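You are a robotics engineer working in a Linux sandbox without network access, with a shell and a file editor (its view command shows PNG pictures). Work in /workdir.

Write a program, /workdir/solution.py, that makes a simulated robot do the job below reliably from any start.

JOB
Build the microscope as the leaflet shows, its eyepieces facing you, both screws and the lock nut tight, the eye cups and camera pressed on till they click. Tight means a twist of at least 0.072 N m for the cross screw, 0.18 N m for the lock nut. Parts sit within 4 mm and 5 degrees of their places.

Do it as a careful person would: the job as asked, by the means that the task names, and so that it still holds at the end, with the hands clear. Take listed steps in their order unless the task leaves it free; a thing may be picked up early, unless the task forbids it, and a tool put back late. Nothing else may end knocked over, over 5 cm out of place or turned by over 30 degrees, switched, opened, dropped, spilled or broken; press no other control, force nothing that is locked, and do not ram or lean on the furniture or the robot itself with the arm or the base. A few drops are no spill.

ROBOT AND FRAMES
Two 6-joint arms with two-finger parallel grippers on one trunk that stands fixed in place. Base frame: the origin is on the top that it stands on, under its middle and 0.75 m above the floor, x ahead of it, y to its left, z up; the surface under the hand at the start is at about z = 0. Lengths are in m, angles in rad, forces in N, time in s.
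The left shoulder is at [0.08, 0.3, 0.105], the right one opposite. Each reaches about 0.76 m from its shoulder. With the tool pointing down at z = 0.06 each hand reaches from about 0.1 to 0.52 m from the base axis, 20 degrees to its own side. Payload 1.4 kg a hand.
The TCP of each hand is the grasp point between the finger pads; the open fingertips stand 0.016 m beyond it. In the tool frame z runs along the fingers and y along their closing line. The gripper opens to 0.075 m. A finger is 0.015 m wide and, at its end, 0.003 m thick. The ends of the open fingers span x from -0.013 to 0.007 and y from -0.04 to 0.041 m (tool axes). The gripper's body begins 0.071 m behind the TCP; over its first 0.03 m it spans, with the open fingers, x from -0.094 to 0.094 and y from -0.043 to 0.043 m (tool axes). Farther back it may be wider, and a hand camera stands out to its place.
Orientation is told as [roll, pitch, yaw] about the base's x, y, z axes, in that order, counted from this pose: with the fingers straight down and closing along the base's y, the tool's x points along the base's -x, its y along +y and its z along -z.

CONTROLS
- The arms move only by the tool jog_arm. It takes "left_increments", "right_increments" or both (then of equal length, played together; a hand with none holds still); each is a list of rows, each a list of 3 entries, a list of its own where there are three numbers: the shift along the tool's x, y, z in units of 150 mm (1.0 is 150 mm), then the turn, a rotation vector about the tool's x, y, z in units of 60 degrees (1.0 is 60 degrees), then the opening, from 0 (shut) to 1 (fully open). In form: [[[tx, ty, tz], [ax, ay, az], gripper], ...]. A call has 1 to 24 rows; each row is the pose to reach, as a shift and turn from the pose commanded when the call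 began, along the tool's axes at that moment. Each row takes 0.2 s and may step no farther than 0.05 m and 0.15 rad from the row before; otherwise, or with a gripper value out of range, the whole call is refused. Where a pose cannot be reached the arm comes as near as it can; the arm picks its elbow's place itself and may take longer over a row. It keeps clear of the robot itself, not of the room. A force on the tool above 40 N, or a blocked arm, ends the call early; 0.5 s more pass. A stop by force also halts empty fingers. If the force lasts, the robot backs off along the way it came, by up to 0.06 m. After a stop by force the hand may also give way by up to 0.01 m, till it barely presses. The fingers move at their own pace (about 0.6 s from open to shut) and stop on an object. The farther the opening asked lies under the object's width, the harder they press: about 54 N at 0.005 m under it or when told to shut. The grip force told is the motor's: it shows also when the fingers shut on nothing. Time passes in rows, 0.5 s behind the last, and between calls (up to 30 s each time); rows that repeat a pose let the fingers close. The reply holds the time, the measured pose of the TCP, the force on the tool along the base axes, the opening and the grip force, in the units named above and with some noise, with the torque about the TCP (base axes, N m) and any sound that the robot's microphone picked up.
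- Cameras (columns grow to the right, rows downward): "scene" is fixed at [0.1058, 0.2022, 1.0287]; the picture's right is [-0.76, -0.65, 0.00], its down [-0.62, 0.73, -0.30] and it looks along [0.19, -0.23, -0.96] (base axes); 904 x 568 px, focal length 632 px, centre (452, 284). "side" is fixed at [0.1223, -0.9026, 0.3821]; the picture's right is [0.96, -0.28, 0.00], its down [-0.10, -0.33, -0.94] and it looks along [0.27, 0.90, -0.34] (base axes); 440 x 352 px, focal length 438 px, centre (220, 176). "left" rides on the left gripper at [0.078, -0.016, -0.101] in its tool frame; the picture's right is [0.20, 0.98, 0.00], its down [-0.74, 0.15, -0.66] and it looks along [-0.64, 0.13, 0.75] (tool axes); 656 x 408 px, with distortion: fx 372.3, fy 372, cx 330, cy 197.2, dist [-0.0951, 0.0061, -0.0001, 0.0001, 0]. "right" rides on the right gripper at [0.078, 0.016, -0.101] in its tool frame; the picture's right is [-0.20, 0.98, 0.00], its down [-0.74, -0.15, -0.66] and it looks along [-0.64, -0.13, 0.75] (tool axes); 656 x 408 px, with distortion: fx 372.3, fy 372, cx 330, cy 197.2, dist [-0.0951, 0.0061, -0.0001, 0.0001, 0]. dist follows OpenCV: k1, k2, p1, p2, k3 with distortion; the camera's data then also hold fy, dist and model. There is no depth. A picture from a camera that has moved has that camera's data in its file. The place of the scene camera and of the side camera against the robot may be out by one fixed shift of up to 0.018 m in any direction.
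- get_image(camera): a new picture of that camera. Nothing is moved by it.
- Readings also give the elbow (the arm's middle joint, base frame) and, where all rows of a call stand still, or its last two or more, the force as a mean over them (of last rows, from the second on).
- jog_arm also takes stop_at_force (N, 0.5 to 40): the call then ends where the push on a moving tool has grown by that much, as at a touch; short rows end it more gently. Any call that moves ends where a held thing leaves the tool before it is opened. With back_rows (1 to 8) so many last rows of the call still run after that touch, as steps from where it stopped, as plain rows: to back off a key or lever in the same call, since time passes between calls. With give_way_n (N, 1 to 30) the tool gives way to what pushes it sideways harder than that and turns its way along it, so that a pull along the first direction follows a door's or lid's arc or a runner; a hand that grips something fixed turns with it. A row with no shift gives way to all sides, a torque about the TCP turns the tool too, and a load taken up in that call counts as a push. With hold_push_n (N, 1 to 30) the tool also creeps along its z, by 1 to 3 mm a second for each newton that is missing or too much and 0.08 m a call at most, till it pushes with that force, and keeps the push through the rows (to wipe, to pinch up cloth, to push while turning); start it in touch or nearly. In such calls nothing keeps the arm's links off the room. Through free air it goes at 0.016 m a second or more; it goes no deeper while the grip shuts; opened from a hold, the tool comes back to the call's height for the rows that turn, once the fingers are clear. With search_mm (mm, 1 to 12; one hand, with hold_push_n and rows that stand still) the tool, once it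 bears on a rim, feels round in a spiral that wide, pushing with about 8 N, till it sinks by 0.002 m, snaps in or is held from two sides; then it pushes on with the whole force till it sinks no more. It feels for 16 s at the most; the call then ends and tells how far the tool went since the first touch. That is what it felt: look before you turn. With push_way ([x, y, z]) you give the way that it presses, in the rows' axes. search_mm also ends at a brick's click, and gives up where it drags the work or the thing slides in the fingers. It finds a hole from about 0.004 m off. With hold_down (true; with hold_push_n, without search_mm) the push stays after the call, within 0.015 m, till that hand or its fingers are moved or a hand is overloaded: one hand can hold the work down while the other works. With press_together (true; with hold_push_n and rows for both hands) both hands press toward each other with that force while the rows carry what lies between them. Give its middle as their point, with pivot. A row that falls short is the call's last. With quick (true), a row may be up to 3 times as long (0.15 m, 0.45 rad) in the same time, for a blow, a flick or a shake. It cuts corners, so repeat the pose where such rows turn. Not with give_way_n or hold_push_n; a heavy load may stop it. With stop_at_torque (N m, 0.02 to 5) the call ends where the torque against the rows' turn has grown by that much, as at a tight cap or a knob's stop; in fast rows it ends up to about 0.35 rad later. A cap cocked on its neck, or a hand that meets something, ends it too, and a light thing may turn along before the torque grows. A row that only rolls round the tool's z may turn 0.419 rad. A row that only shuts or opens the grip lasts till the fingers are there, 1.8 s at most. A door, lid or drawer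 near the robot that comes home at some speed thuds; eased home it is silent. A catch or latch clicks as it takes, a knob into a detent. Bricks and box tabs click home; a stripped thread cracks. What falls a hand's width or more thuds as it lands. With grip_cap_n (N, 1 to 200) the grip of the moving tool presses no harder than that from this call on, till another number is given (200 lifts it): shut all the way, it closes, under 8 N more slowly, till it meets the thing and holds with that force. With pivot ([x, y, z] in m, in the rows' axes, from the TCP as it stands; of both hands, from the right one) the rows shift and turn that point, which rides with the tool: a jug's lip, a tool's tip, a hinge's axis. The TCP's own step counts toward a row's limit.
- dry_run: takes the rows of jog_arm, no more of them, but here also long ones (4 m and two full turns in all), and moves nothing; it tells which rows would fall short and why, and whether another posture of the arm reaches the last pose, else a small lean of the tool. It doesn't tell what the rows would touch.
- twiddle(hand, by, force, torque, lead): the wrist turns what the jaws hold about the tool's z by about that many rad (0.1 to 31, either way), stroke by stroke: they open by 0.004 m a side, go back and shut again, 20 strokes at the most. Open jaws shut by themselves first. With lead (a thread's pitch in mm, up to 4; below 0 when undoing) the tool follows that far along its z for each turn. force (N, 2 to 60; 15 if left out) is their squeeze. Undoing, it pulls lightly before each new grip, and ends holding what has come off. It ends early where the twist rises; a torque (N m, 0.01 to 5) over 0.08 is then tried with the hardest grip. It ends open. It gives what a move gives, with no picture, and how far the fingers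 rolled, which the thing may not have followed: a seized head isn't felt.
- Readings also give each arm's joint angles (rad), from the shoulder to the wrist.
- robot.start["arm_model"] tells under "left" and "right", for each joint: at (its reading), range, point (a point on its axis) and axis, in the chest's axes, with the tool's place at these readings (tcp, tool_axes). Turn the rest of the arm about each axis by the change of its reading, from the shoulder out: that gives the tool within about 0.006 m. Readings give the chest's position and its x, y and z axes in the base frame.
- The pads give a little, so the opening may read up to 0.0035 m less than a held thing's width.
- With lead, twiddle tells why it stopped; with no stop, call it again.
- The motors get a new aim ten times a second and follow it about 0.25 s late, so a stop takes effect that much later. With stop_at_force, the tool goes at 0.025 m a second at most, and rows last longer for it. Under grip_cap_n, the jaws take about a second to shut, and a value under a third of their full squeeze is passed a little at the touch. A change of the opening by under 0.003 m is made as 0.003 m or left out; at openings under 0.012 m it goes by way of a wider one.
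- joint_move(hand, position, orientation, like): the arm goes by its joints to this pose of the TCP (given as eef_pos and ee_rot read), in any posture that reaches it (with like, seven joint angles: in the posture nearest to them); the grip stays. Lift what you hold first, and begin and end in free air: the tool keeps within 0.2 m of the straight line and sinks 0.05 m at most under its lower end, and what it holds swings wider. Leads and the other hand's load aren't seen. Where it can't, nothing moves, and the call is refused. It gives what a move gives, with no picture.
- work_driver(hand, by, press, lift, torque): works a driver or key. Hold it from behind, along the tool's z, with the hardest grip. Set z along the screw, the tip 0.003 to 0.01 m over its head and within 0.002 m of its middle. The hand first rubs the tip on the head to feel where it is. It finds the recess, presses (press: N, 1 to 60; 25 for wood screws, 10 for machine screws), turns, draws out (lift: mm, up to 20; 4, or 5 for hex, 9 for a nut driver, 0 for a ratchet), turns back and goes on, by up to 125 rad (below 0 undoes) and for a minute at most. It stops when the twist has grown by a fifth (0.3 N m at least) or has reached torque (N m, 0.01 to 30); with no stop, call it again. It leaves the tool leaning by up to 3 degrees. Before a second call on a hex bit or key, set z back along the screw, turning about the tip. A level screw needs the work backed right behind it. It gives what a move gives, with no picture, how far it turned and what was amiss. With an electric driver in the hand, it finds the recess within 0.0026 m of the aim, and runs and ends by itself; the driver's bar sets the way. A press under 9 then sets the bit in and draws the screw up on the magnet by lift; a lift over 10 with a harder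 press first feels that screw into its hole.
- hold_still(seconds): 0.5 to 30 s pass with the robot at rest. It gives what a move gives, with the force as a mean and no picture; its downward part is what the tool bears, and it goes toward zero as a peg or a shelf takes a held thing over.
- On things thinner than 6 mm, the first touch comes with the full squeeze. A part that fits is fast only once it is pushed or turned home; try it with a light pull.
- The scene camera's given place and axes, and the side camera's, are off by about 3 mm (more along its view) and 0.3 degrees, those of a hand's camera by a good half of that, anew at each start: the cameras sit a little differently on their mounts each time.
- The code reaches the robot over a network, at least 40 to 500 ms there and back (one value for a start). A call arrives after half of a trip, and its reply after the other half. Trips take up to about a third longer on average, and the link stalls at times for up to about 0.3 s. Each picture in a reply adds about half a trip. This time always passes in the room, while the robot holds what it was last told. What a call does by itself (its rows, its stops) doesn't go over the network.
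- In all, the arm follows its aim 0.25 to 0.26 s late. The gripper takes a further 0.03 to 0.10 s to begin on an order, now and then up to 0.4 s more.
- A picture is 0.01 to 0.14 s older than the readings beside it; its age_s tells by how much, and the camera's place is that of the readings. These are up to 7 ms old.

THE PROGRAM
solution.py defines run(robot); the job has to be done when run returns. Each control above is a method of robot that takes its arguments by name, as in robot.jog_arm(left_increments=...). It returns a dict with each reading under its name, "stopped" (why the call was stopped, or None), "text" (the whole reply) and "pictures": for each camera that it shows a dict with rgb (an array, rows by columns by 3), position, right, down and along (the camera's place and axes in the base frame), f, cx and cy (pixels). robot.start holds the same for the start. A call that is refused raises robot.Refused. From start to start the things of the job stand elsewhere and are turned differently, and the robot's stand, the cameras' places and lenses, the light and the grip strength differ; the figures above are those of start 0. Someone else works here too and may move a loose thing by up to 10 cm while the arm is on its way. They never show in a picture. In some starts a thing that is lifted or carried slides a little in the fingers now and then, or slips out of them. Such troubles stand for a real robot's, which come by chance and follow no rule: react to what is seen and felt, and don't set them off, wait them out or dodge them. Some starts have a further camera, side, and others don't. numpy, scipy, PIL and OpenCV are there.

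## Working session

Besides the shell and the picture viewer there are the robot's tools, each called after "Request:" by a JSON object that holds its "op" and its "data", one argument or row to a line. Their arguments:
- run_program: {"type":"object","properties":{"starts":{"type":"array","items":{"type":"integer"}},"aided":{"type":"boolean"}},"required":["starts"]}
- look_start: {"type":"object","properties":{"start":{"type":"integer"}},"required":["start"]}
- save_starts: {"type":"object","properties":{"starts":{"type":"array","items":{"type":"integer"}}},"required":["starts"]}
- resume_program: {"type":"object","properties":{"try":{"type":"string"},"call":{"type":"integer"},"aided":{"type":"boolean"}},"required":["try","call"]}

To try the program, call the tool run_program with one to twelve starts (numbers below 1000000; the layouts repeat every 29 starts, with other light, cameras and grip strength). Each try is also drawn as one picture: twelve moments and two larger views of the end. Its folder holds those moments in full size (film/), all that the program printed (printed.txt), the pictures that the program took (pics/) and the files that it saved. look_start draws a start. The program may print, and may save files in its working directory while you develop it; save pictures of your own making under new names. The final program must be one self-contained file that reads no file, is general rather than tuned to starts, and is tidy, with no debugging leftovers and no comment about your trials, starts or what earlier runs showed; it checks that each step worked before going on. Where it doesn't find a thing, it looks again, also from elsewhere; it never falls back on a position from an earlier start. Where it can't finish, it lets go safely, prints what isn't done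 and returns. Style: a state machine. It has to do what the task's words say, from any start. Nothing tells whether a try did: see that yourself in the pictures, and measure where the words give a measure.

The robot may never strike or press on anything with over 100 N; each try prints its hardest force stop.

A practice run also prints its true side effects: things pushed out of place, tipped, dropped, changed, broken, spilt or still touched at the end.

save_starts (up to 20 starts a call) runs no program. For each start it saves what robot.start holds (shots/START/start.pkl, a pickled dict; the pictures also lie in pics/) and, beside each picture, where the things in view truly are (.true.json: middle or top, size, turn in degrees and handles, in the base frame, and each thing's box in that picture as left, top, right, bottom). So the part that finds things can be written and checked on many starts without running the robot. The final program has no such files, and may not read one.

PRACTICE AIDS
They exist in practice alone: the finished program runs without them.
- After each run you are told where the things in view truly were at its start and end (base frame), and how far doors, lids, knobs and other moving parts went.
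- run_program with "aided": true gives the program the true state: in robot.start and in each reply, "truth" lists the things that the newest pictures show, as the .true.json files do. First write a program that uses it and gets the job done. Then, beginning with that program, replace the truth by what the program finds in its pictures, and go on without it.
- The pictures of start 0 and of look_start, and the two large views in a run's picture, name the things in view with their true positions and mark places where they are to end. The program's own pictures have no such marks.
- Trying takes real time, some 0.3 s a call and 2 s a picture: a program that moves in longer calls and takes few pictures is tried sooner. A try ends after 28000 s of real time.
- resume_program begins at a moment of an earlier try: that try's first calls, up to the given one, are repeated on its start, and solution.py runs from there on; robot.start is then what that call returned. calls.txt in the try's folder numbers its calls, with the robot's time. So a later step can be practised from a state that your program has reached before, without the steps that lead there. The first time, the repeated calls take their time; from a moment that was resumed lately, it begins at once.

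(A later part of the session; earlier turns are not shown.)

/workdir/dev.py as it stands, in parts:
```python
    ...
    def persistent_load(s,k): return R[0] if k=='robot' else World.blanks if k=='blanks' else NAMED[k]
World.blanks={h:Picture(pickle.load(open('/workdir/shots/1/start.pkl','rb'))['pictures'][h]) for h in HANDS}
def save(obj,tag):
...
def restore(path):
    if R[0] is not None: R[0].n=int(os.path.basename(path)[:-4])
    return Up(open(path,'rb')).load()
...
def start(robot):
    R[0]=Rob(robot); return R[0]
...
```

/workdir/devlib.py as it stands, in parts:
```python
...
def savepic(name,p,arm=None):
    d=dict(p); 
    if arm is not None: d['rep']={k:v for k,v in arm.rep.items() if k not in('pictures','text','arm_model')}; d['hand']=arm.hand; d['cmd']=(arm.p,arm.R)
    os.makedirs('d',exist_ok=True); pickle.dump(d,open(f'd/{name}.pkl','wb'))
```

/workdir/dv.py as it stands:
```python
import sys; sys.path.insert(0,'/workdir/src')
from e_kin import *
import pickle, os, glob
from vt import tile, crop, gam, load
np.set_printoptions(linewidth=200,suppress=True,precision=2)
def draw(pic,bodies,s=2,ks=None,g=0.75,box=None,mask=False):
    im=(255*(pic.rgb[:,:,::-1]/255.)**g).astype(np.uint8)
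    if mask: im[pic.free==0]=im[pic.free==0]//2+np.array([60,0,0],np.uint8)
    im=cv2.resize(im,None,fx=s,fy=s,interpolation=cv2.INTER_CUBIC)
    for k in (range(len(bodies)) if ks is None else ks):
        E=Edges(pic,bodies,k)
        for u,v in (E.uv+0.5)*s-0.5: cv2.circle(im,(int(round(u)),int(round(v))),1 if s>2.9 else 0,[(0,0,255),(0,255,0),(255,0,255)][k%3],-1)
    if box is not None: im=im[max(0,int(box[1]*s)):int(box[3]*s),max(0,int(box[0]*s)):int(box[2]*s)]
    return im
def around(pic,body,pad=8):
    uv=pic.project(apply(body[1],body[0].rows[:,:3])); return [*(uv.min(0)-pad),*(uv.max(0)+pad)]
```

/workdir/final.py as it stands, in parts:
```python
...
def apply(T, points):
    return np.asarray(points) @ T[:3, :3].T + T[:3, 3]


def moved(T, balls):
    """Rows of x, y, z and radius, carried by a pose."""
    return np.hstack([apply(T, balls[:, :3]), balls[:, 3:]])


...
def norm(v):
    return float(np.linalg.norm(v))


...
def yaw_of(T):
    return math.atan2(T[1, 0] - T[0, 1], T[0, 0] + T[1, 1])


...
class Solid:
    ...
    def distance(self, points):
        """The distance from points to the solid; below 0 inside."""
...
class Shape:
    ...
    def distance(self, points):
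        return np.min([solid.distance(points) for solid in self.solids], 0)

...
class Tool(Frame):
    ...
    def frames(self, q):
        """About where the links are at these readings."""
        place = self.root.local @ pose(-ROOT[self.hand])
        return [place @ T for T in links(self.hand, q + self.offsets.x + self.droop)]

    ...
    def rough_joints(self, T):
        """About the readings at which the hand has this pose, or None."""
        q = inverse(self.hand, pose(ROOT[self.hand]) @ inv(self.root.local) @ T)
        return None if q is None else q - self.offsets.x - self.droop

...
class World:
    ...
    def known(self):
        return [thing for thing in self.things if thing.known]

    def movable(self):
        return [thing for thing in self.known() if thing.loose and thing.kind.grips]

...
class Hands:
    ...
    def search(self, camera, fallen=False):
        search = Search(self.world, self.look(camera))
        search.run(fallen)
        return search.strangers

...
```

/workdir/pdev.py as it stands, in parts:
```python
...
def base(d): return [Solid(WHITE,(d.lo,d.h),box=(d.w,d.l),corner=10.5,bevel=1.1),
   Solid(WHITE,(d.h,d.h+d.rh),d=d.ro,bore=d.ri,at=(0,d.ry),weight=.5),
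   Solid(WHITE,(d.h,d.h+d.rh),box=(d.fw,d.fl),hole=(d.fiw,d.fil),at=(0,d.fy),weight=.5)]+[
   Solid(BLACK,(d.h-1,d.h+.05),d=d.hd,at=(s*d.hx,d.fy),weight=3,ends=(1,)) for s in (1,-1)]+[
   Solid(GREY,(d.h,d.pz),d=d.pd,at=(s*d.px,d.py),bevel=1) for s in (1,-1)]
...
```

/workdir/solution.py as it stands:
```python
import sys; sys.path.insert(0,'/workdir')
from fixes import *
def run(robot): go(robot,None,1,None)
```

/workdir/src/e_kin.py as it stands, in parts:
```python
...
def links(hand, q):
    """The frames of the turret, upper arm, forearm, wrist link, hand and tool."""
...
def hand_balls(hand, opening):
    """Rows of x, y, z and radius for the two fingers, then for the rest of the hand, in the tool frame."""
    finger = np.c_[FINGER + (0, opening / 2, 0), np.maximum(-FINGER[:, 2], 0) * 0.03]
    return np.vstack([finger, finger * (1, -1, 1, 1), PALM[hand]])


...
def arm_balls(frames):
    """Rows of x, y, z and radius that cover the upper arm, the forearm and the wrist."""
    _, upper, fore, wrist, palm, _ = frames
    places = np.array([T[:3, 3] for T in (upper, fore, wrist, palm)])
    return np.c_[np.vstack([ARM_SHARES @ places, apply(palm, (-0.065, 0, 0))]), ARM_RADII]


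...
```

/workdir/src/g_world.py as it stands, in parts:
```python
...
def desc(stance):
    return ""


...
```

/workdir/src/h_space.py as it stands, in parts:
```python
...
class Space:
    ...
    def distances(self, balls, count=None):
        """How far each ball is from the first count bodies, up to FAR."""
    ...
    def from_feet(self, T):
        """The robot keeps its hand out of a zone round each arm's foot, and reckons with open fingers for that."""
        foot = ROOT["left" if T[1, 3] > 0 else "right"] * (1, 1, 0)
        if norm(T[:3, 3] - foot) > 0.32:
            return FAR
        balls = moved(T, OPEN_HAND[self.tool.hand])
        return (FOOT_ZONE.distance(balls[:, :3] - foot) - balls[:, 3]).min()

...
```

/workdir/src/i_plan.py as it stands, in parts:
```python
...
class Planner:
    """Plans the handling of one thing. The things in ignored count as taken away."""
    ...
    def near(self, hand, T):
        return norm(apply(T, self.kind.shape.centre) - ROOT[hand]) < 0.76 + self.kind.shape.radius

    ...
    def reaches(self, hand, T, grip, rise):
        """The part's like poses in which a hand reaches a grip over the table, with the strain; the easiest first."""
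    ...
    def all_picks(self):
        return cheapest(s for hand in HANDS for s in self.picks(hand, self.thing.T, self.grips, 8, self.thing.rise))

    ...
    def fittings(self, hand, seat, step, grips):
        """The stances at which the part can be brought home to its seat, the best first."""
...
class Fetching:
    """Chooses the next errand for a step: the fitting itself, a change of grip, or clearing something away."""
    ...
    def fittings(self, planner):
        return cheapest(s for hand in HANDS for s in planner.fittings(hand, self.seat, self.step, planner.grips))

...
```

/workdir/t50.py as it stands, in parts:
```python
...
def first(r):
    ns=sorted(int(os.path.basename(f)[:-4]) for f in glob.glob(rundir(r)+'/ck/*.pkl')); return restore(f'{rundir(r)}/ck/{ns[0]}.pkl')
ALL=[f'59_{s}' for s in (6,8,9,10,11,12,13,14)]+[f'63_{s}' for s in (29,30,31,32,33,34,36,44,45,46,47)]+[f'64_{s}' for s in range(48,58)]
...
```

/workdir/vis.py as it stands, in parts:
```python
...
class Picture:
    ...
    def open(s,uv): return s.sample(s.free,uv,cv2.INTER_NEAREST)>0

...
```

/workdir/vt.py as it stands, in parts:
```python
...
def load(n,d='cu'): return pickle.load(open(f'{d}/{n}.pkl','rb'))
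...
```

```bash
cd /workdir; cat t31.py t51.py t57.py; sed -n 1,127p src/e_kin.py
```

```text
# why no errand: t31.py RUN n
from dev import *
job=restore(f'{rundir(sys.argv[1])}/ck/{sys.argv[2]}.pkl'); w=job.world; st=job.step
t0=time.time(); F=Fetching(w,st,job.carrier)
for P in F.planners:
    print(st.name,P.thing.T[:3,3].round(3),round(yaw_of(P.thing.T)/DEG),'grips',len(P.grips))
    f=F.fittings(P); print(' fit',len(f),*[desc(s) for s in f[:8]],sep=' | ')
    print(' picks',len(P.all_picks),*[desc(s) for s in P.all_picks[:6]],sep=' | ')
    print(' free picks',*[desc(s) for s in Planner(w,P.thing,F.loose).all_picks[:6]],sep=' | ')
e=F.errand(True); print(time.time()-t0, e and (e.thing.kind.name,e.fits,desc(e.pick),desc(e.goal),e.goal.T[:2,3]))
# what blocks the picks: t51.py RUN n
from dev import *
job=restore(f'{rundir(sys.argv[1])}/ck/{sys.argv[2]}.pkl'); w=job.world; st=job.step
def blocks(w,thing):
    P=Planner(w,thing,w.movable())
    for hand in HANDS:
        out=[]
        for g in P.grips:
            for strain,T in P.reaches(hand,thing.T,g,UP*HOVER) if P.near(hand,thing.T) else ():
                sp=P.spaces[hand]; X=T@g.T; q=sp.tool.rough_joints(X); b=moved(X,hand_balls(hand,g.width+7*MM)); n=len(PALM[hand])
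                gaps=sp.gaps(q,g.width+7*MM,T=X)
                d={nm:(s.distance(apply(inv(Y),b[:,:3]))-b[:,3]) for nm,(s,Y) in zip(("stand","footR","footL"),ROBOT)}; d["zone"]=np.full(len(b),sp.from_feet(X))
                d['table']=w.table.distances(b[:,:3])-b[:,3]
                d['other']=np.min([np.linalg.norm(b[:,:3]-o[:3],axis=1)-b[:,3]-o[3]-.01 for o in sp.other],0)
                out.append((min(gaps[0],gaps[1]-.003),g.lean,round(math.degrees(math.atan2(X[1,2],X[0,2]))),np.round(np.array(gaps[:2])*1e3),{k:(round(v[:-n].min()*1e3),round(v[-n:].min()*1e3)) for k,v in d.items() if v.min()<.008},np.round(q,1)))
        print(hand,len(out))
        for o in sorted(out,key=lambda o:-o[0])[:6]: print('  ',*o[1:])
if __name__=='__main__':
  for t in job.parts: print(t.T[:3,3]); blocks(w,t)
# table map at a checkpoint: t57.py RUN n
from dev import *
job=restore(f'{rundir(sys.argv[1])}/ck/{sys.argv[2]}.pkl'); w=job.world; t=w.table
img=np.full((*t.SIZE,3),128,np.uint8); img[t.bare]=(230,230,230); img[t.room==0]=(0,0,255); img[(t.smoothness>0)&t.bare]=(200,255,200)
img=cv2.resize(img,None,fx=4,fy=4,interpolation=0)
for th in w.known():
    c=(apply(th.T,th.kind.skin)[:,:2]-t.CORNER)/t.CELL*4
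    cv2.polylines(img,[cv2.convexHull(np.round(c[:,::-1]).astype(np.int32))],True,(255,0,0))
img=np.ascontiguousarray(img[::-1,::-1])
cv2.imwrite('v/a.png',np.vstack([img,cv2.resize(cv2.imread(f'{rundir(sys.argv[1])}/film/'+sorted(os.listdir(f'{rundir(sys.argv[1])}/film'))[0]),(1200,750))]))
from d_picture import *
# ---------------------------------------------------------------------------------------------
# The arms' kinematics. Joints: azimuth, shoulder, elbow, wrist pitch, wrist yaw, roll.

HANDS = ("right", "left")
OTHER = {"right": "left", "left": "right"}
ROOT = {"right": np.array([0.06, -0.3, 0.105]), "left": np.array([0.06, 0.3, 0.105])}
UPPER_ARM, FOREARM, WRIST, HAND, HAND_OFFSET, SHOULDER_OFFSET = 0.264, 0.2522, 0.0739, 0.1666, 0.044, 0.02
ELBOW_BEND = 0.2402
JOINT_LOW = np.array([-2.5, -1.0, 0.45, -1.5359, -1.5359, -2.0595])
JOINT_HIGH = np.array([2.5, 2.0595, 2.75, 1.5359, 1.5359, 2.0595])
STIFFNESS = np.array([80, 80, 80, 10, 10, 10])
MOUNT = {"right": nudge([0.0777, 0.0161, -0.101, -0.5147, -0.633, 1.690])}
MOUNT["left"] = np.diag([1, -1, 1, 1]) @ MOUNT["right"] @ np.diag([-1, 1, 1, 1])


def links(hand, q):
    """The frames of the turret, upper arm, forearm, wrist link, hand and tool."""
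    turret = pose(ROOT[hand]) @ rz(q[0])
    upper = turret @ shift(SHOULDER_OFFSET, 0, 0) @ ry(q[1])
    fore = upper @ shift(0, 0, UPPER_ARM) @ ry(q[2] - ELBOW_BEND)
    wrist = fore @ shift(0, 0, FOREARM) @ ry(q[3] + ELBOW_BEND)
    palm = wrist @ shift(0, 0, WRIST) @ rx(-q[4])
    return turret, upper, fore, wrist, palm, palm @ rz(q[5]) @ shift(HAND_OFFSET, 0, HAND)


def forward(hand, q):
    return links(hand, q)[5]


def joint_motions(hand, q):
    """The tool's small motion, in its own axes, for a turn of each joint."""
    frames = links(hand, q)
    back = inv(frames[5])
    axes = ((0, 5, 1), (1, 4, 1), (2, 4, 1), (3, 4, 1), (4, 3, -1), (4, 5, 1))
    return np.stack([sign * adjoint(back @ frames[link])[:, axis] for link, axis, sign in axes], 1)


def wrist_place(hand, T):
    return T[:3, 3] - HAND * T[:3, 2] - HAND_OFFSET * T[:3, 0] - ROOT[hand]


def wrist_azimuth(hand, T):
    return math.atan2(*wrist_place(hand, T)[1::-1])


def inverse(hand, T):
    """The joint angles for a tool pose, or None where it is too far."""
    x, y, z = wrist_place(hand, T)
    azimuth = math.atan2(y, x)
    local = rz(-azimuth) @ T
    yaw = math.asin(max(-1.0, min(1.0, local[1, 2])))
    pitch = wrap(math.atan2(local[0, 2], local[2, 2]) - 2.5) + 2.5
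    r, h = math.hypot(x, y) - SHOULDER_OFFSET - WRIST * math.sin(pitch), z - WRIST * math.cos(pitch)
    cosine = (r * r + h * h - UPPER_ARM ** 2 - FOREARM ** 2) / (2 * UPPER_ARM * FOREARM)
    if abs(cosine) > 1:
        return None
    bend = math.acos(cosine)
    shoulder = math.atan2(r, h) - math.atan2(FOREARM * math.sin(bend), UPPER_ARM + FOREARM * cosine)
    rolled = rx(yaw) @ ry(-pitch) @ local
    elbow = bend + ELBOW_BEND
    return np.array([azimuth, shoulder, elbow, pitch - shoulder - elbow, yaw, math.atan2(rolled[1, 0], rolled[0, 0])])


def joint_room(q):
    """How far the joints are from their nearest limit."""
    return -1.0 if q is None else float(min((q - JOINT_LOW).min(), (JOINT_HIGH - q).min()))


def told_pose(reply, hand):
    roll, pitch, yaw = reply[hand + "_ee_rot"]
    return pose(reply[hand + "_eef_pos"]) @ rz(yaw) @ ry(pitch) @ rx(roll) @ DOWN


def finger_hulls(hand, opening):
    """Convex pieces of the gripper that the hand's camera sees, in the tool frame."""
    tip = [(7.5, 0, 16), (7.5, 2.5, 16), (-6, 0, 17), (-6, 2.5, 17), (7.5, 6.3, -10), (7.5, 0.5, -10), (-24, 0, -10)]
    blade = [(7.5, 6.3, -10), (7.5, 0.5, -10), (-24, 0, -10), (-60, 0, -52), (7, 3, -52), (6.5, 24, -49),
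             (6, 24.2, -59), (6, 24, -75), (6, 3, -75), (-60, 0, -75)]
    rack = [(x, y, z) for x in (6.5, -8) for y in (24, -35) for z in (-59.5, -80)]
    rail = [(x, y, z) for x in (3, -45) for y in (-52, 52) for z in (-67, -85)]
    side = -1 if hand == "right" else 1
    pieces = [(np.array(piece) * MM + [0, opening / 2, 0]) * [1, s, 1] for piece in (tip, blade) for s in (1, -1)]
    return pieces + [(np.array(rack) * MM + [0, opening / 2, 0]) * [1, side, 1], np.array(rail) * MM]


def grid(xs, ys, zs):
    return np.stack(np.meshgrid(xs, ys, zs), -1).reshape(-1, 3)


def finger_points():
    """Points over the finger on the side of +y, its inner face at y = 0."""
    points = []
    for z in (16, 12, 7, 1, -6, -14, -23, -32, -41, -50, -59):
        back, thick = np.interp(-z, (-16, 58), (-6, -94)), np.interp(-z, (-16, 50), (3, 24))
        xs = np.linspace(7, back, max(int((7 - back) / (5 if z > -10 else 9)), 2) + 1)
        points += [(x, 0, z) for x in xs] + [(x, thick, z) for x in xs]
    return np.array(points) * MM


def hand_balls(hand, opening):
    """Rows of x, y, z and radius for the two fingers, then for the rest of the hand, in the tool frame."""
    finger = np.c_[FINGER + (0, opening / 2, 0), np.maximum(-FINGER[:, 2], 0) * 0.03]
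    return np.vstack([finger, finger * (1, -1, 1, 1), PALM[hand]])


def palm_balls(hand):
    """Rows of x, y, z and radius that cover the gripper's body and its camera, in the tool frame."""
    side = 1 if hand == "right" else -1
    rail = [(*p, 10) for p in grid(np.linspace(-84, -3, 7), np.linspace(-43, 43, 7), (-69, -80))]
    motor = [(-44, 0, z, 36) for z in (-105, -130, -155)]
    camera = [(x, 16 * side, z, r) for x, z, r in ((78, -101, 17), (85, -109, 17), (58, -110, 11), (42, -112, 11), (26, -112, 11), (10, -112, 11))]
    return np.array(rail + motor + camera) * MM


def arm_balls(frames):
    """Rows of x, y, z and radius that cover the upper arm, the forearm and the wrist."""
    _, upper, fore, wrist, palm, _ = frames
    places = np.array([T[:3, 3] for T in (upper, fore, wrist, palm)])
    return np.c_[np.vstack([ARM_SHARES @ places, apply(palm, (-0.065, 0, 0))]), ARM_RADII]


FINGER = finger_points()
FINGERTIP, TIP_CORNERS = np.array([0, 0, 16]) * MM, np.array([(7, 0, 16), (-6, 0, 16)]) * MM
PALM = {hand: palm_balls(hand) for hand in HANDS}
ARM_SHARES = np.array([np.roll((1 - s, s, 0, 0), k) for k, n in enumerate((5, 6, 2)) for s in np.arange(1, n + 1) / n])
ARM_RADII = np.array([0.055] * 11 + [0.045] * 3)
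```

```bash
cd /workdir; sleep 200; tail -n 12 oa.txt | grep -E "^6|^5" | cut -c1-150; cat > t58.py <<'EOF'
# why no errand for offline checkpoints: t58.py STARTS
from dev import *
def why(job):
    w=job.world; st=job.step; F=Fetching(w,st,job.carrier)
    print('==',job.tag,'L',job.tag%29,st.name,'base',w.base.T[:2,3].round(3),round(yaw_of(w.base.T)/DEG))
    for P in F.planners:
        f=F.fittings(P)
        print('  at',P.thing.T[:3,3].round(3),'fit',len(f),*[desc(s) for s in f[:2]],'PICKS',len(P.all_picks),*[desc(s) for s in P.all_picks[:2]],'FREE',len(Planner(w,P.thing,F.loose).all_picks))
if __name__=='__main__':
    for s in sys.argv[1:]: why(restore(f'off/ck/{s}.pkl'))
EOF
ls off/ck; python3 t58.py $(ls off/ck | sed 's/.pkl//') 2>&1 | cut -c1-220
```

```text
64_51 layout 22 built 16 errands 21 missing [] cpu 63 ['turn left 80', 'turn right 64', 'turn right 116']
64_53 layout 24 built 19 errands 26 missing [] cpu 58 ['turn left 52', 'turn right 40', 'turn right 116']
64_55 layout 26 built 19 errands 26 missing [] cpu 57 ['turn left 76', 'turn right 60', 'turn right 116']
64_57 layout 28 built 19 errands 27 missing [] cpu 47 ['turn right 48', 'turn right 28', 'turn right 116']
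10.pkl
12.pkl
14.pkl
29.pkl
31.pkl
32.pkl
34.pkl
36.pkl
44.pkl
45.pkl
46.pkl
48.pkl
49.pkl
50.pkl
51.pkl
54.pkl
56.pkl
9.pkl
Traceback (most recent call last):
  File "/workdir/t58.py", line 10, in <module>
    for s in sys.argv[1:]: why(restore(f'off/ck/{s}.pkl'))
                               ~~~~~~~^^^^^^^^^^^^^^^^^^^
  File "/workdir/dev.py", line 47, in restore
    return Up(open(path,'rb')).load()
           ~~~~~~~~~~~~~~~~~~~~~~~~^^
AttributeError: Can't get attribute 'RR' on <module '__main__' from '/workdir/t58.py'>
```

```bash
cd /workdir; echo "class RR: Refused=KeyError" >> dev.py; sed -i '/class RR: Refused=KeyError/d' t50.py; python3 t58.py $(ls off/ck | sed 's/.pkl//') 2>&1 | cut -c1-220
```

```text
== 10 L 10 short spacer base [ 0.38 -0.31] -102
  at [ 0.63 -0.04 -0.  ] fit 11 r c2.1 l27 w36 h-12 z21 b1.4 r c2.1 l20 w36 h-12 z21 b1.2 PICKS 0 FREE 0
== 12 L 12 right eye cup base [ 0.34 -0.39] -99
  at [ 0.5  -0.73  0.  ] fit 9 r c1.1 l10 w34 h-23 z19 b0.5 r c1.3 l0 w34 h-9 z19 b0.6 PICKS 0 FREE 0
== 14 L 14 right clip base [ 0.32 -0.08] -88
  at [ 0.13 -0.34  0.  ] fit 104 r c1.3 l20 w12 h-60^ z19 b0.7 r c1.3 l10 w12 h-60^ z20 b0.7 PICKS 0 FREE 0
== 29 L 0 camera base [ 0.33 -0.06] -89
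  at [ 0.14 -0.22 -0.  ] fit 13 r c1.4 l72 w40 h91 z31 b0.9 l c1.5 l72 w40 h-89 z31 b0.9 PICKS 0 FREE 0
== 31 L 2 right eye cup base [ 0.36 -0.16] -90
  at [ 0.14 -0.33  0.  ] fit 24 r c1.0 l20 w34 h28^ z18 b0.4 r c1.1 l10 w34 h14 z19 b0.4 PICKS 0 FREE 0
== 32 L 3 right eye cup base [ 0.39 -0.41] -89
  at [ 0.58 -0.64 -0.  ] fit 14 r c1.1 l10 w34 h-12 z19 b0.5 r c1.2 l0 w34 h1 z19 b0.6 PICKS 0 FREE 0
== 34 L 5 left clip base [ 0.39 -0.38] -99
  at [ 0.12 -0.26  0.  ] fit 84 r c1.3 l20 w12 h-127^ z19 b0.6 r c1.3 l20 w12 h53^ z19 b0.7 PICKS 0 FREE 0
  at [ 0.13 -0.34 -0.  ] fit 84 r c1.3 l20 w12 h-127^ z19 b0.6 r c1.3 l20 w12 h53^ z19 b0.7 PICKS 0 FREE 0
== 36 L 7 right screw base [ 0.39 -0.32] -92
  at [ 0.24 -0.65  0.  ] fit 21 r c2.0 l0 w9 h0 z30 b1.0 r c2.0 l0 w9 h0 z30 b1.0 PICKS 8 r c0.6 l83.5 w9 h139 z21 r c0.6 l83.5 w9 h139 z14 FREE 8
== 44 L 15 right eye cup base [ 0.35 -0.39] -90
  at [ 0.14 -0.34  0.  ] fit 12 r c1.1 l10 w34 h-14 z19 b0.5 r c1.3 l0 w34 h-0 z19 b0.6 PICKS 0 FREE 0
== 45 L 16 ring lamp base [ 0.34 -0.09] -97
  at [0.42 0.05 0.  ] fit 2 r c2.7 l45 w36 h-7 z19 b2.0 r c3.2 l39 w36 h-7 z20 b2.0 PICKS 16 l c0.6 l16 w36 h-77 z22 l c0.6 l16 w36 h-77 z22 FREE 16
== 46 L 17 left eye cup base [ 0.35 -0.49] -90
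  at [ 0.61 -0.75  0.  ] fit 20 r c1.1 l20 w34 h-29 z18 b0.5 r c1.1 l10 w34 h-14 z19 b0.5 PICKS 0 FREE 0
  at [ 0.42 -0.82  0.  ] fit 20 r c1.1 l20 w34 h-29 z18 b0.5 r c1.1 l10 w34 h-14 z19 b0.5 PICKS 0 FREE 0
== 48 L 19 right eyepiece base [ 0.38 -0.5 ] -88
  at [ 0.49 -0.62  0.  ] fit 14 r c1.2 l10 w28 h-9 z40 b0.7 r c1.3 l33 w28 h-45 z38 b0.7 PICKS 0 FREE 0
== 49 L 20 binocular head base [ 0.36 -0.48] -90
  at [ 0.5  -0.79 -0.  ] fit 67 r c1.5 l45 w56 h0 z31 b1.1 r c2.2 l39 w56 h0 z31 b1.7 PICKS 0 FREE 0
== 50 L 21 right clip base [ 0.36 -0.39] -90
  at [ 0.14 -0.36  0.  ] fit 64 r c1.3 l10 w12 h118^ z20 b0.8 r c1.4 l0 w12 h146 z20 b1.0 PICKS 0 FREE 0
== 51 L 22 right eye cup base [ 0.39 -0.07] -80
  at [ 0.14 -0.32  0.  ] fit 29 r c1.0 l20 w34 h38^ z18 b0.4 r c1.0 l10 w34 h23 z19 b0.5 PICKS 0 FREE 0
== 54 L 25 ring lamp base [ 0.36 -0.07] -95
  at [0.4  0.04 0.  ] fit 2 r c2.7 l45 w36 h-5 z19 b2.0 r c3.2 l39 w36 h-5 z20 b2.0 PICKS 16 l c0.7 l16 w36 h-91 z22 l c0.7 l16 w36 h-91 z22 FREE 16
== 56 L 27 short spacer base [ 0.39 -0.27] -92
  at [ 0.67  0.   -0.  ] fit 11 r c2.1 l27 w36 h-2 z21 b1.4 r c2.2 l20 w36 h-2 z21 b1.2 PICKS 0 FREE 0
== 9 L 9 camera base [ 0.32 -0.09] -93
  at [ 0.29 -0.31 -0.  ] fit 10 r c1.4 l72 w40 h87 z31 b0.9 l c1.5 l72 w40 h-93 z31 b0.9 PICKS 8 r c0.4 l0 w40 h35 z36 r c0.4 l0 w40 h35 z36 FREE 8
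```

```bash
cd /workdir; cat > t59.py <<'EOF'
from dev import *
import sys
def blocks(w,thing,n=4):
    P=Planner(w,thing,w.movable())
    for hand in HANDS:
        out=[]
        for g in P.grips:
            for strain,T in P.reaches(hand,thing.T,g,UP*HOVER) if P.near(hand,thing.T) else ():
                sp=P.spaces[hand]; X=T@g.T; q=sp.tool.rough_joints(X); b=moved(X,hand_balls(hand,g.width+7*MM)); k=len(PALM[hand])
                gaps=sp.gaps(q,g.width+7*MM,T=X); ab=arm_balls(sp.tool.frames(q))[2:]
                d={nm:(s.distance(apply(inv(Y),b[:,:3]))-b[:,3]) for nm,(s,Y) in zip(("stand","footR","footL"),ROBOT)}; d["zone"]=np.full(len(b),sp.from_feet(X))
                d['table']=w.table.distances(b[:,:3])-b[:,3]
                for t in w.known():
                    if t is not thing and t not in w.movable():
                        d[t.kind.name]=t.shape.distance(apply(inv(t.T),b[:,:3]))-b[:,3]; d['arm-'+t.kind.name]=np.full(len(b),(t.shape.distance(apply(inv(t.T),ab[:,:3]))-ab[:,3]).min())
                out.append((min(gaps[0],gaps[1]-.003),g.lean,round(math.degrees(math.atan2(X[1,2],X[0,2]))),np.round(np.array(gaps[:2])*1e3),{kk:(round(v[:-k].min()*1e3),round(v[-k:].min()*1e3)) for kk,v in d.items() if v.min()<.006},np.round(q,1)))
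        print('  ',hand,len(out))
        for o in sorted(out,key=lambda o:-o[0])[:n]: print('     ',*o[1:])
if __name__=='__main__':
  for s in sys.argv[1:]:
    job=restore(f'off/ck/{s}.pkl')
    for t in job.parts: print(s,t.kind.name,t.T[:3,3].round(3)); blocks(job.world,t,3)
EOF
python3 t59.py 14 29 31 34 44 50 51 | cut -c1-200
```

```text
14 stage clip [ 0.13 -0.34  0.  ]
   right 42
      39 152 [ 7. -2.] {'table': (7, -2)} [-0.5  0.3  2.3  1.3 -0.   0. ]
      27 122 [ 7. -2.] {'zone': (-2, -2)} [-0.8  0.1  2.4  1.2  0.1  0.2]
      39 152 [ 2. -3.] {'table': (2, -3)} [-0.5  0.3  2.3  1.3 -0.   0. ]
   left 4
      51 -118 [ -6. -36.] {'footR': (-6, -24), 'zone': (-36, -36), 'wooden block': (58, -4)} [-1.4  1.1  0.8  0.5 -0.6  0.4]
      45 -88 [-20. -55.] {'footR': (-20, -38), 'zone': (-55, -55)} [-1.5  1.   0.8  0.5 -0.1  0. ]
      51 -88 [-20. -56.] {'footR': (-20, -38), 'zone': (-56, -56)} [-1.5  0.9  1.1  0.2 -0.1  0. ]
29 camera [ 0.14 -0.22 -0.  ]
   right 32
      10 -151 [18. -3.] {'footR': (18, -3)} [ 0.7 -0.2  2.4  1.1  0.   0.1]
      20 -151 [17. -8.] {'arm-focus arm': (-1, -1), 'arm-zoom barrel': (1, 1), 'arm-binocular head': (-6, -6), 'arm-eyepiece': (-6, -6), 'arm-eye cup': (-8, -8)} [ 0.7 -0.   2.3  1.2  0.1  0.1]
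      0 -150 [  9. -11.] {'zone': (-11, -11)} [ 1.1 -0.5  2.6  1.1  0.  -1. ]
   left 17
      33 -151 [ 5. -1.] {'arm-eye cup': (-1, -1)} [-1.3  1.   0.7  1.2 -0.5  1.2]
      39 -151 [ 15. -13.] {'arm-eyepiece': (-6, -6), 'arm-eye cup': (-13, -13)} [-1.3  1.   0.8  1.1 -0.6  1.3]
      45 -61 [  0. -13.] {'footR': (6, 6), 'zone': (-13, -13)} [-1.5  0.5  1.6  0.2  0.3 -0.4]
31 eye cup [ 0.14 -0.33  0.  ]
   right 98
      39 135 [1. 8.] {'table': (1, 8)} [-0.6  0.3  2.3  1.2  0.1  0.2]
      39 150 [1. 3.] {'table': (1, 8)} [-0.5  0.3  2.3  1.2  0.   0.1]
      33 135 [1. 2.] {'table': (1, 20)} [-0.6  0.2  2.3  1.1  0.1  0.2]
   left 0
34 stage clip [ 0.12 -0.26  0.  ]
   right 39
      27 -177 [  1. -12.] {'footR': (1, -6), 'zone': (-12, -12)} [ 0.3 -0.   2.5  1.1  0.1  0.1]
      39 -147 [  4. -14.] {'footR': (4, 9), 'zone': (-4, -4)} [ 0.6  0.2  2.4  1.2 -0.  -0.1]
      20 -177 [  1. -15.] {'footR': (1, -15), 'zone': (-11, -11)} [ 0.3 -0.2  2.5  1.1  0.1  0.2]
   left 23
      39 -147 [ 4. -4.] {'footR': (4, 9), 'zone': (-4, -4)} [-1.2  1.1  0.8  1.  -0.7 -1.8]
      39 -147 [ 2. -6.] {'footR': (3, 7), 'zone': (-5, -5), 'table': (2, 9)} [-1.2  1.1  0.8  1.  -0.7 -1.8]
      51 -147 [ 1. -6.] {'footR': (5, 14), 'zone': (-6, -6)} [-1.3  1.1  0.7  1.  -0.9  1.2]
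34 stage clip [ 0.13 -0.34 -0.  ]
   right 40
      39 146 [ 7. -8.] {'zone': (5, 5)} [-0.6  0.3  2.3  1.2 -0.  -0. ]
      27 116 [  7. -10.] {'footR': (7, 2), 'zone': (-10, -10)} [-0.9 -0.   2.5  1.1  0.1  0.2]
      20 116 [  7. -10.] {'footR': (7, -6), 'zone': (-10, -10)} [-0.9 -0.2  2.5  1.1  0.   0.2]
   left 5
      51 -124 [-25. -40.] {'footR': (-15, -28), 'zone': (-40, -40)} [-1.3  1.1  0.6  0.6 -0.7  0.7]
      45 -94 [-21. -53.] {'footR': (-21, -38), 'zone': (-53, -53)} [-1.4  1.   0.9  0.5 -0.2  0.2]
      51 -94 [-21. -53.] {'footR': (-21, -38), 'zone': (-53, -53)} [-1.4  0.9  1.1  0.2 -0.2  0.2]
44 eye cup [ 0.14 -0.34  0.  ]
   right 90
      39 120 [1. 5.] {'zone': (5, 5), 'table': (1, 8)} [-0.8  0.3  2.3  1.2  0.1  0.1]
      33 120 [1. 3.] {'zone': (3, 3), 'table': (1, 20)} [-0.8  0.2  2.4  1.1  0.1  0.2]
      27 120 [1. 1.] {'zone': (1, 1), 'table': (1, 31)} [-0.8  0.1  2.4  1.1  0.1  0.2]
   left 0
50 stage clip [ 0.14 -0.36  0.  ]
   right 76
      33 -171 [3. 1.] {'base': (3, 8)} [-0.2  0.2  2.3  1.1 -0.2 -0.3]
      33 159 [2. 1.] {'base': (2, 8)} [-0.5  0.2  2.3  1.2 -0.1 -0.1]
      33 -141 [ 3. -1.] {'zone': (-1, -1), 'base': (3, 8)} [ 0.1  0.   2.5  1.1 -0.3 -0.5]
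   left 1
      51 -81 [-14. -44.] {'footR': (-14, -34), 'zone': (-44, -44)} [-1.5  1.   0.9  0.3  0.  -0. ]
51 eye cup [ 0.14 -0.32  0.  ]
   right 93
      39 135 [ 1. -1.] {'zone': (-1, -1), 'table': (1, 8)} [-0.6  0.3  2.4  1.1  0.1  0.1]
      33 135 [ 1. -2.] {'zone': (-1, -1), 'table': (1, 20)} [-0.6  0.1  2.4  1.1  0.1  0.1]
      39 150 [ 1. -3.] {'table': (1, 8)} [-0.4  0.3  2.3  1.2  0.   0. ]
   left 0
```

```bash
cd /workdir; grep -n "errand.*eye cup" runs/057_start2/log.txt | cut -c1-200; cat t55.py t56.py | head -80; ls runs/06[0-2]*
```

```text
1138:1280 errand left eye cup eye cup True r c0.5 l10 w34 h-105^ z19 r c1.1 l10 w34 h12 z19 b0.5 [0.279 -0.125]
1352:1495 errand right eye cup eye cup True r c0.8 l20 w34 h105^ z18 r c1.0 l20 w34 h20^ z18 b0.4 [0.275 -0.179]
from t53 import *
n=len(PALM['right']); H=hand_balls('right',.075)*1e3
H=np.vstack([H[:-n][::2],H[-n:]])
def pts(T): return np.einsum('nij,kj->nki',T[:,:3,:3],H[:,:3])+T[:,None,:3,3]
PB,PF=pts(TB),pts(TF)
def cyl(P,r,z):
    d=np.stack([np.hypot(P[...,0],P[...,1])-r,P[...,2]-z],-1); return np.linalg.norm(np.maximum(d,0),axis=-1)+np.minimum(d.max(-1),0)
def dist(P,x): return np.minimum(box(P,*x[:3]),cyl(P,*x[3:5]))-H[:,3]-x[5]
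best=None
for x0 in ([40,102,60,60,130,5],[35,95,50,50,150,15],[45,102,70,70,110,0]):
    r=least_squares(lambda x:np.r_[dist(PB,x).min(1),np.minimum(dist(PF,x).min(1),0)],x0,loss='soft_l1',f_scale=2,max_nfev=30)
    e=dist(PB,r.x); print(round(r.cost),r.x.round(),np.percentile(e.min(1),[5,20,50,80,95]).round(1))
k=e.argmin(1); m=e.min(1)
for j in np.unique(k):
    if (k==j).sum()>3: print(H[j].round(),(k==j).sum(),np.percentile(m[k==j],[10,50,90]).round())
# trunk fit
from dev import *
import re
o=pickle.load(open('runs/058_start1/dry.pkl','rb')); D=[]
for hand,qs,t in o:
    if t.startswith('REF'): continue
    m=re.search(r'\(row (\d+): ([^;]*);',t); k=int(m[1])-1 if m else len(qs)
    if k>4: D.append((hand,qs[k-1],None))
    if m and k>4: D.append((hand,qs[k],m[2]))
img=np.full((700,1400,3),255,np.uint8)
Z=Shape([Solid(BLACK,(0,58),box=(66,202)),Solid(BLACK,(0,114),d=126)],50)
for hand,q,l in D:
    if l and 'body' not in l: continue
    F=links(hand,q); b=np.vstack([moved(F[5],hand_balls(hand,.075)),arm_balls(F)[2:]])
    if min((Z.distance(b[:-12,:3]-ROOT[h]*(1,1,0))-b[:-12,3]).min() for h in HANDS)<.012: continue
    dT=TRUNK.distance(b[:,:3])-b[:,3]; dS=STAND.distance(b[:,:3])-b[:,3]
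    d=np.hypot(b[:,0]+.03,b[:,1])-b[:,3]; j=d.argmin(); p=b[j,:3].copy(); p[:2]-=unit(p[:2]+(.03,0))*b[j,3]; p*=1e3
    c=(0,0,255) if l else (0,160,0); r=4 if j>=len(b)-12 else 2
    cv2.circle(img,(int(250+p[0]*2),int(350-p[1]*2)),r,c,-1); cv2.circle(img,(int(800+d[j]*3e3),int(690-p[2]*1.5)),r,c,-1)
    if l: print(hand,round(dT.min()*1e3),round(dS.min()*1e3),p.round(),j>=len(b)-12,end=' | ')
cv2.circle(img,(50,350),240,(0,0,0)); cv2.circle(img,(250,350),120,(0,0,0)); cv2.circle(img,(250,350),50,(0,0,0))
cv2.imwrite('v/a.png',img)
runs/060_start9:
calls.txt
film
film.png
log.txt
pics
printed.txt
solution.py

runs/061_start9:
calls.txt
dry.pkl
film
film.png
log.txt
pics
printed.txt
solution.py

runs/062_start9:
calls.txt
film
film.png
log.txt
pics
printed.txt
solution.py
```

```bash
cd /workdir; cat > t60.py <<'EOF'
from dev import *
import re
D=[]
for f in ('runs/058_start1/dry.pkl',):
  o=pickle.load(open(f,'rb'))
  for hand,qs,t in o:
    if t.startswith('REF'): continue
    m=re.search(r'\(row (\d+): ([^;]*);',t); k=int(m[1])-1 if m else len(qs)
    D+=[(hand,q,None) for q in qs[:k]]
    if m: D.append((hand,qs[k],m[2]))
print(len(D),collections.Counter(d[2] and d[2][:50] for d in D).most_common(8))
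res=[]
for hand,q,l in D:
    F=links(hand,q); arm=arm_balls(F); h=moved(F[5],PALM[hand][-7:]); H=moved(F[5],hand_balls(hand,.075))
    own=(np.linalg.norm(h[:,None,:3]-arm[:8,:3],axis=2)-h[:,3:]-arm[:8,3]+0.01).min()
    zone=min((FOOT_ZONE.distance(H[:,:3]-ROOT[x]*(1,1,0))-H[:,3]).min() for x in HANDS)
    pole=(STAND.distance(np.vstack([H,arm])[:,:3])-np.vstack([H,arm])[:,3]).min()
    res.append((own,zone,pole,l is not None and 'meet' in l, l is None))
res=np.array(res,float); ok=res[res[:,4]>0]; bad=res[res[:,3]>0]
print('ok own',np.sort(ok[:,0])[:30].round(3)*1e3); print('ok zone',np.sort(ok[:,1])[:40].round(3)*1e3)
b=bad[(bad[:,1]>.01)&(bad[:,2]>.01)]; print('unexplained',len(b),np.sort(b[:,0])[:40].round(3)*1e3)
print('bad zone',np.percentile(bad[bad[:,1]<.03,1],[50,75,90,95,98]).round(4)*1e3)
EOF
python3 t60.py; cat runs/061_start9/solution.py; cat exp11.py | head -40
```

```text
13125 [(None, 12916), ("the arm would meet the robot's body", 186), ('the arm would meet the other arm', 15), ('joint 6 at its end (1 is at the shoulder)', 5), ('joint 4 at its end (1 is at the shoulder)', 2), ('joint 4, 6 at its end (1 is at the shoulder)', 1)]
ok own [-12. -11. -11. -10. -10. -10.  -9.  -8.  -8.  -8.  -8.  -7.  -7.  -7.  -7.  -7.  -6.  -6.  -6.  -6.  -6.  -6.  -5.  -5.  -5.  -5.  -5.  -5.  -5.  -5.]
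ok zone [-19. -17. -15. -14. -13. -12. -12. -12. -11.  -9.  -8.  -8.  -8.  -7.  -7.  -7.  -7.  -6.  -6.  -6.  -6.  -5.  -5.  -5.  -4.  -3.  -3.  -3.  -3.  -3.  -2.  -2.  -2.  -2.  -2.  -2.  -2.  -2.  -2.
  -2.]
unexplained 29 [-15. -11.  -9.  -9.  -9.  -8.  -8.  -8.  -7.  -7.  -6.  -6.  -5.  -5.  -4.  -3.  -3.  -2.  -1.   0.   0.   0.   3.   3.   7.  78.  82.  90. 100.]
bad zone [-1.1  5.3 16.7 23.4 27.4]
import sys; sys.path.insert(0,'/workdir')
from exp11 import *
def run(robot): go11(robot)
from dev import *
def go11(robot):
    rob=start(robot); h=Hands(rob); rng=np.random.default_rng(int(time.time()*1e3)%100000); out=[]
    for hand,arm in h.arms.items():
        arm.play(joint_rows(hand, arm.tool.q, arm.tool.q - (0, 0.4, 0, 0, 0, 0))); arm.play(joint_rows(hand,arm.tool.q,PARK[hand]))
    hand='right'; arm=h.arms[hand]; home=np.array([0,0,1.6,1.0,0,0.]); arm.play(joint_rows(hand,arm.tool.q,home))
    k=0
    while k<700:
        a=rng.uniform(-1.5,2.2); r=rng.uniform(.06,.19); p=ROOT[hand]*(1,1,0)+(r*math.cos(a),r*math.sin(a),.012)
        T=pose(p)@rz(rng.uniform(0,6.3))@ry(-rng.choice([0,10,20,30,40,50])*DEG)@DOWN@rz(rng.choice([0,math.pi]))@shift(0,0,-.016)
        q=inverse(hand,T)
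        if joint_room(q)<.03: continue
        b=moved(T,hand_balls(hand,.02))
        if (b[:,2]-b[:,3]).min()<-.005 or (FOOT_ZONE.distance(b[:,:3]-(.06,-.3,0))-b[:,3]).min()>.04 or (ARM_FOOT.distance(b[:,:3]-(.06,-.3,0))-b[:,3]).min()<-.02: continue
        way=unit(np.r_[unit(p[:2]-ROOT[hand][:2]),0]*rng.uniform(.3,3)+UP)
        Ts=[pose(way*s)@T for s in np.linspace(.09,0,19)]; qs=[inverse(hand,X) for X in Ts]
        if min(map(joint_room,qs))<.03: continue
        k+=1; q0=inverse(hand,arm.aim); qa=q0.copy(); qa[0]=qs[0][0]
        qs=[(q0+qa)/2,qa]+[qa+(qs[0]-qa)*s for s in (.25,.5,.75)]+qs
        op=rng.choice([.0,.02,.05])
        steps=[twist(inv(arm.aim)@forward(hand,x)) for x in qs]
        rows=[[(x[:3]/.15).tolist(),(x[3:]/(60*DEG)).tolist(),op/FULL] for x in steps]
        try: t=robot.dry_run(**{hand+'_increments':rows})['text']
        except robot.Refused as e: t='REFUSED '+str(e)
        out.append((hand,qs,t,op))
    pickle.dump(out,open('dry.pkl','wb'))
```

```bash
cd /workdir; python3 t59.py 10 12 32 46 48 49 56 | grep -v "left 0" | cut -c1-220
```

```text
10 short spacer [ 0.63 -0.04 -0.  ]
   right 6
      39 37 [3. 1.] {'table': (3, 32)} [ 0.4  1.   0.8  0.6  0.2 -0.2]
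      45 37 [ 2. -2.] {'table': (2, 18)} [ 0.4  0.9  1.1  0.4  0.2 -0.2]
      51 37 [ 2. -3.] {'table': (2, 3)} [ 0.4  0.8  1.3  0.1  0.2 -0.2]
   left 2
      51 -53 [2. 3.] {'table': (2, 3)} [-0.5  1.2  0.6  0.5 -0.4  0.2]
      51 -53 [2. 3.] {'table': (2, 3)} [-0.5  1.1  0.8  0.5 -0.4  0.3]
12 eye cup [ 0.5  -0.73  0.  ]
   right 0
32 eye cup [ 0.58 -0.64 -0.  ]
   right 0
46 eye cup [ 0.61 -0.75  0.  ]
   right 0
46 eye cup [ 0.42 -0.82  0.  ]
   right 0
48 eyepiece [ 0.49 -0.62  0.  ]
   right 74
      51 30 [ 1. -0.] {'table': (1, 7), 'arm-binocular head': (0, 0)} [-1.   1.   1.1  0.9  0.9  1.7]
      45 30 [12. -7.] {'arm-binocular head': (-7, -7)} [-0.9  1.   1.1  1.   0.8  1.7]
      39 30 [ 23. -14.] {'arm-binocular head': (-14, -14)} [-0.9  1.   1.   1.   0.7  1.7]
49 binocular head [ 0.5  -0.79 -0.  ]
   right 3
      51 -69 [ 14. -11.] {'arm-zoom barrel': (-11, -11)} [-0.8  1.   1.   0.3 -0.3  0.3]
      57 -69 [ 15. -14.] {'table': (15, 0), 'arm-zoom barrel': (-14, -14)} [-0.8  0.9  1.2  0.1 -0.4  0.3]
      45 -69 [ 14. -17.] {'arm-zoom barrel': (-17, -17)} [-0.8  1.1  0.7  0.6 -0.3  0.3]
56 short spacer [ 0.67  0.   -0.  ]
   right 0
   left 1
      51 -1 [2. 3.] {'table': (2, 3)} [-0.6  1.2  0.6  0.5  0.4 -0.4]
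```

```bash
cd /workdir; cat > t61.py <<'EOF'
from dev import *
import glob,json
st=pickle.load(open('shots/1/start.pkl','rb')); print([ (np.round(j['range'],2).tolist()) for j in st['arm_model']['right']['joints']] if 'joints' in st['arm_model']['right'] else st['arm_model']['right'])
from t50 import first,ALL
for r in ALL:
    J=first(r); w=J.world; out=[]
    for t in w.movable():
        p=t.T[:3,3]; rr=[norm(p[:2]-ROOT[h][:2]) for h in HANDS]
        if min(rr)>.59 or rr[0]<.125: out.append('%s(%.2f %.2f r%.3f)'%(t.kind.name.replace(' ','_'),p[0],p[1],min(rr)))
    print(r,'L',int(r.split('_')[1])%29,w.base.T[:2,3].round(2),*out)
EOF
python3 t61.py
```

```text
{'at': [-1.0294, 0.02077, 0.0, 1.78216, 1.3343, 1.5776, -1.02625], 'range': [[-2.58309, 3.01942], [-1.53589, 2.05949], [0.0, 0.0], [0.03491, 3.05433], [-1.53589, 1.53589], [0.03491, 3.10669], [-2.05949, 2.05949]], 'point': [[0.06, -0.3, -0.0409], [0.0703, -0.3171, 0.0], [0.0703, -0.3171, 0.0], [0.0731, -0.3218, 0.264], [0.2031, -0.538, 0.266], [0.2236, -0.5721, 0.1922], [0.2032, -0.5385, 0.1567]], 'axis': [[0.0, 0.0, 1.0], [0.857, 0.5154, 0.0], [0.0, 0.0, 0.0], [0.857, 0.5154, 0.0], [0.857, 0.5154, 0.0], [-0.5153, 0.857, -0.0045], [-0.0035, -0.0074, -1.0]], 'slides': [False, False, False, False, False, False, False], 'tcp': [0.1587, -0.5394, 0.0259], 'tool_axes': [[-1.0, 0.0031, 0.0035], [0.0031, 1.0, -0.0074], [-0.0035, -0.0074, -1.0]]}
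59_6 L 6 [ 0.38 -0.06] eye_cup(0.16 -0.28 r0.101)
59_8 L 8 [ 0.34 -0.06] camera_tube(0.16 -0.35 r0.113)
59_9 L 9 [ 0.32 -0.09] eyepiece(0.16 -0.37 r0.119)
59_10 L 10 [ 0.38 -0.31] short_spacer(0.63 -0.04 r0.626) binocular_head(0.56 -0.62 r0.590) camera_tube(0.14 -0.37 r0.105)
59_11 L 11 [ 0.37 -0.37] binocular_head(0.56 -0.68 r0.627)
59_12 L 12 [ 0.34 -0.39] eye_cup(0.50 -0.73 r0.616)
59_13 L 13 [ 0.36 -0.2 ] eye_cup(0.15 -0.33 r0.093)
59_14 L 14 [ 0.32 -0.08] stage_clip(0.13 -0.34 r0.084)
63_29 L 0 [ 0.33 -0.06] camera(0.14 -0.22 r0.114)
63_30 L 1 [ 0.37 -0.38] column(0.61 -0.03 r0.618) binocular_head(0.55 -0.71 r0.639)
63_31 L 2 [ 0.36 -0.16] eye_cup(0.14 -0.33 r0.090)
63_32 L 3 [ 0.39 -0.41] stage_disc(0.17 -0.30 r0.111) eye_cup(0.58 -0.64 r0.623)
63_33 L 4 [ 0.36 -0.1 ] long_spacer(0.64 0.15 r0.598) eyepiece(0.14 -0.23 r0.108)
63_34 L 5 [ 0.39 -0.38] stage_clip(0.12 -0.26 r0.069) stage_clip(0.13 -0.34 r0.076) long_spacer(0.60 0.02 r0.603) binocular_head(0.54 -0.68 r0.611)
63_36 L 7 [ 0.4  -0.29] short_spacer(0.63 0.03 r0.625)
63_44 L 15 [ 0.36 -0.39] eye_cup(0.14 -0.34 r0.089)
63_45 L 16 [ 0.34 -0.09]
63_46 L 17 [ 0.35 -0.49] binocular_head(0.47 -0.74 r0.601) eye_cup(0.61 -0.75 r0.715) eye_cup(0.42 -0.82 r0.639) camera(0.53 -0.83 r0.703)
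63_47 L 18 [ 0.4  -0.38] stage_clip(0.15 -0.32 r0.095) binocular_head(0.58 -0.68 r0.644)
64_48 L 19 [ 0.38 -0.5 ] binocular_head(0.48 -0.74 r0.608) camera_tube(0.56 -0.76 r0.681)
64_49 L 20 [ 0.36 -0.49] binocular_head(0.50 -0.79 r0.659)
64_50 L 21 [ 0.36 -0.39] stage_clip(0.14 -0.36 r0.106) screw(0.08 -0.41 r0.116) screw(0.14 -0.27 r0.091) lock_nut(0.15 -0.23 r0.116)
64_51 L 22 [ 0.39 -0.07] eye_cup(0.14 -0.32 r0.085)
64_52 L 23 [ 0.4  -0.08] eye_cup(0.17 -0.26 r0.114)
64_53 L 24 [ 0.37 -0.18] eye_cup(0.17 -0.30 r0.105)
64_54 L 25 [ 0.36 -0.07]
64_55 L 26 [ 0.41 -0.07] screw(0.15 -0.23 r0.119)
64_56 L 27 [ 0.39 -0.27] short_spacer(0.67 0.00 r0.676) binocular_head(0.57 -0.61 r0.598)
64_57 L 28 [ 0.39 -0.36] lock_nut(0.14 -0.23 r0.102) binocular_head(0.60 -0.69 r0.666)
```

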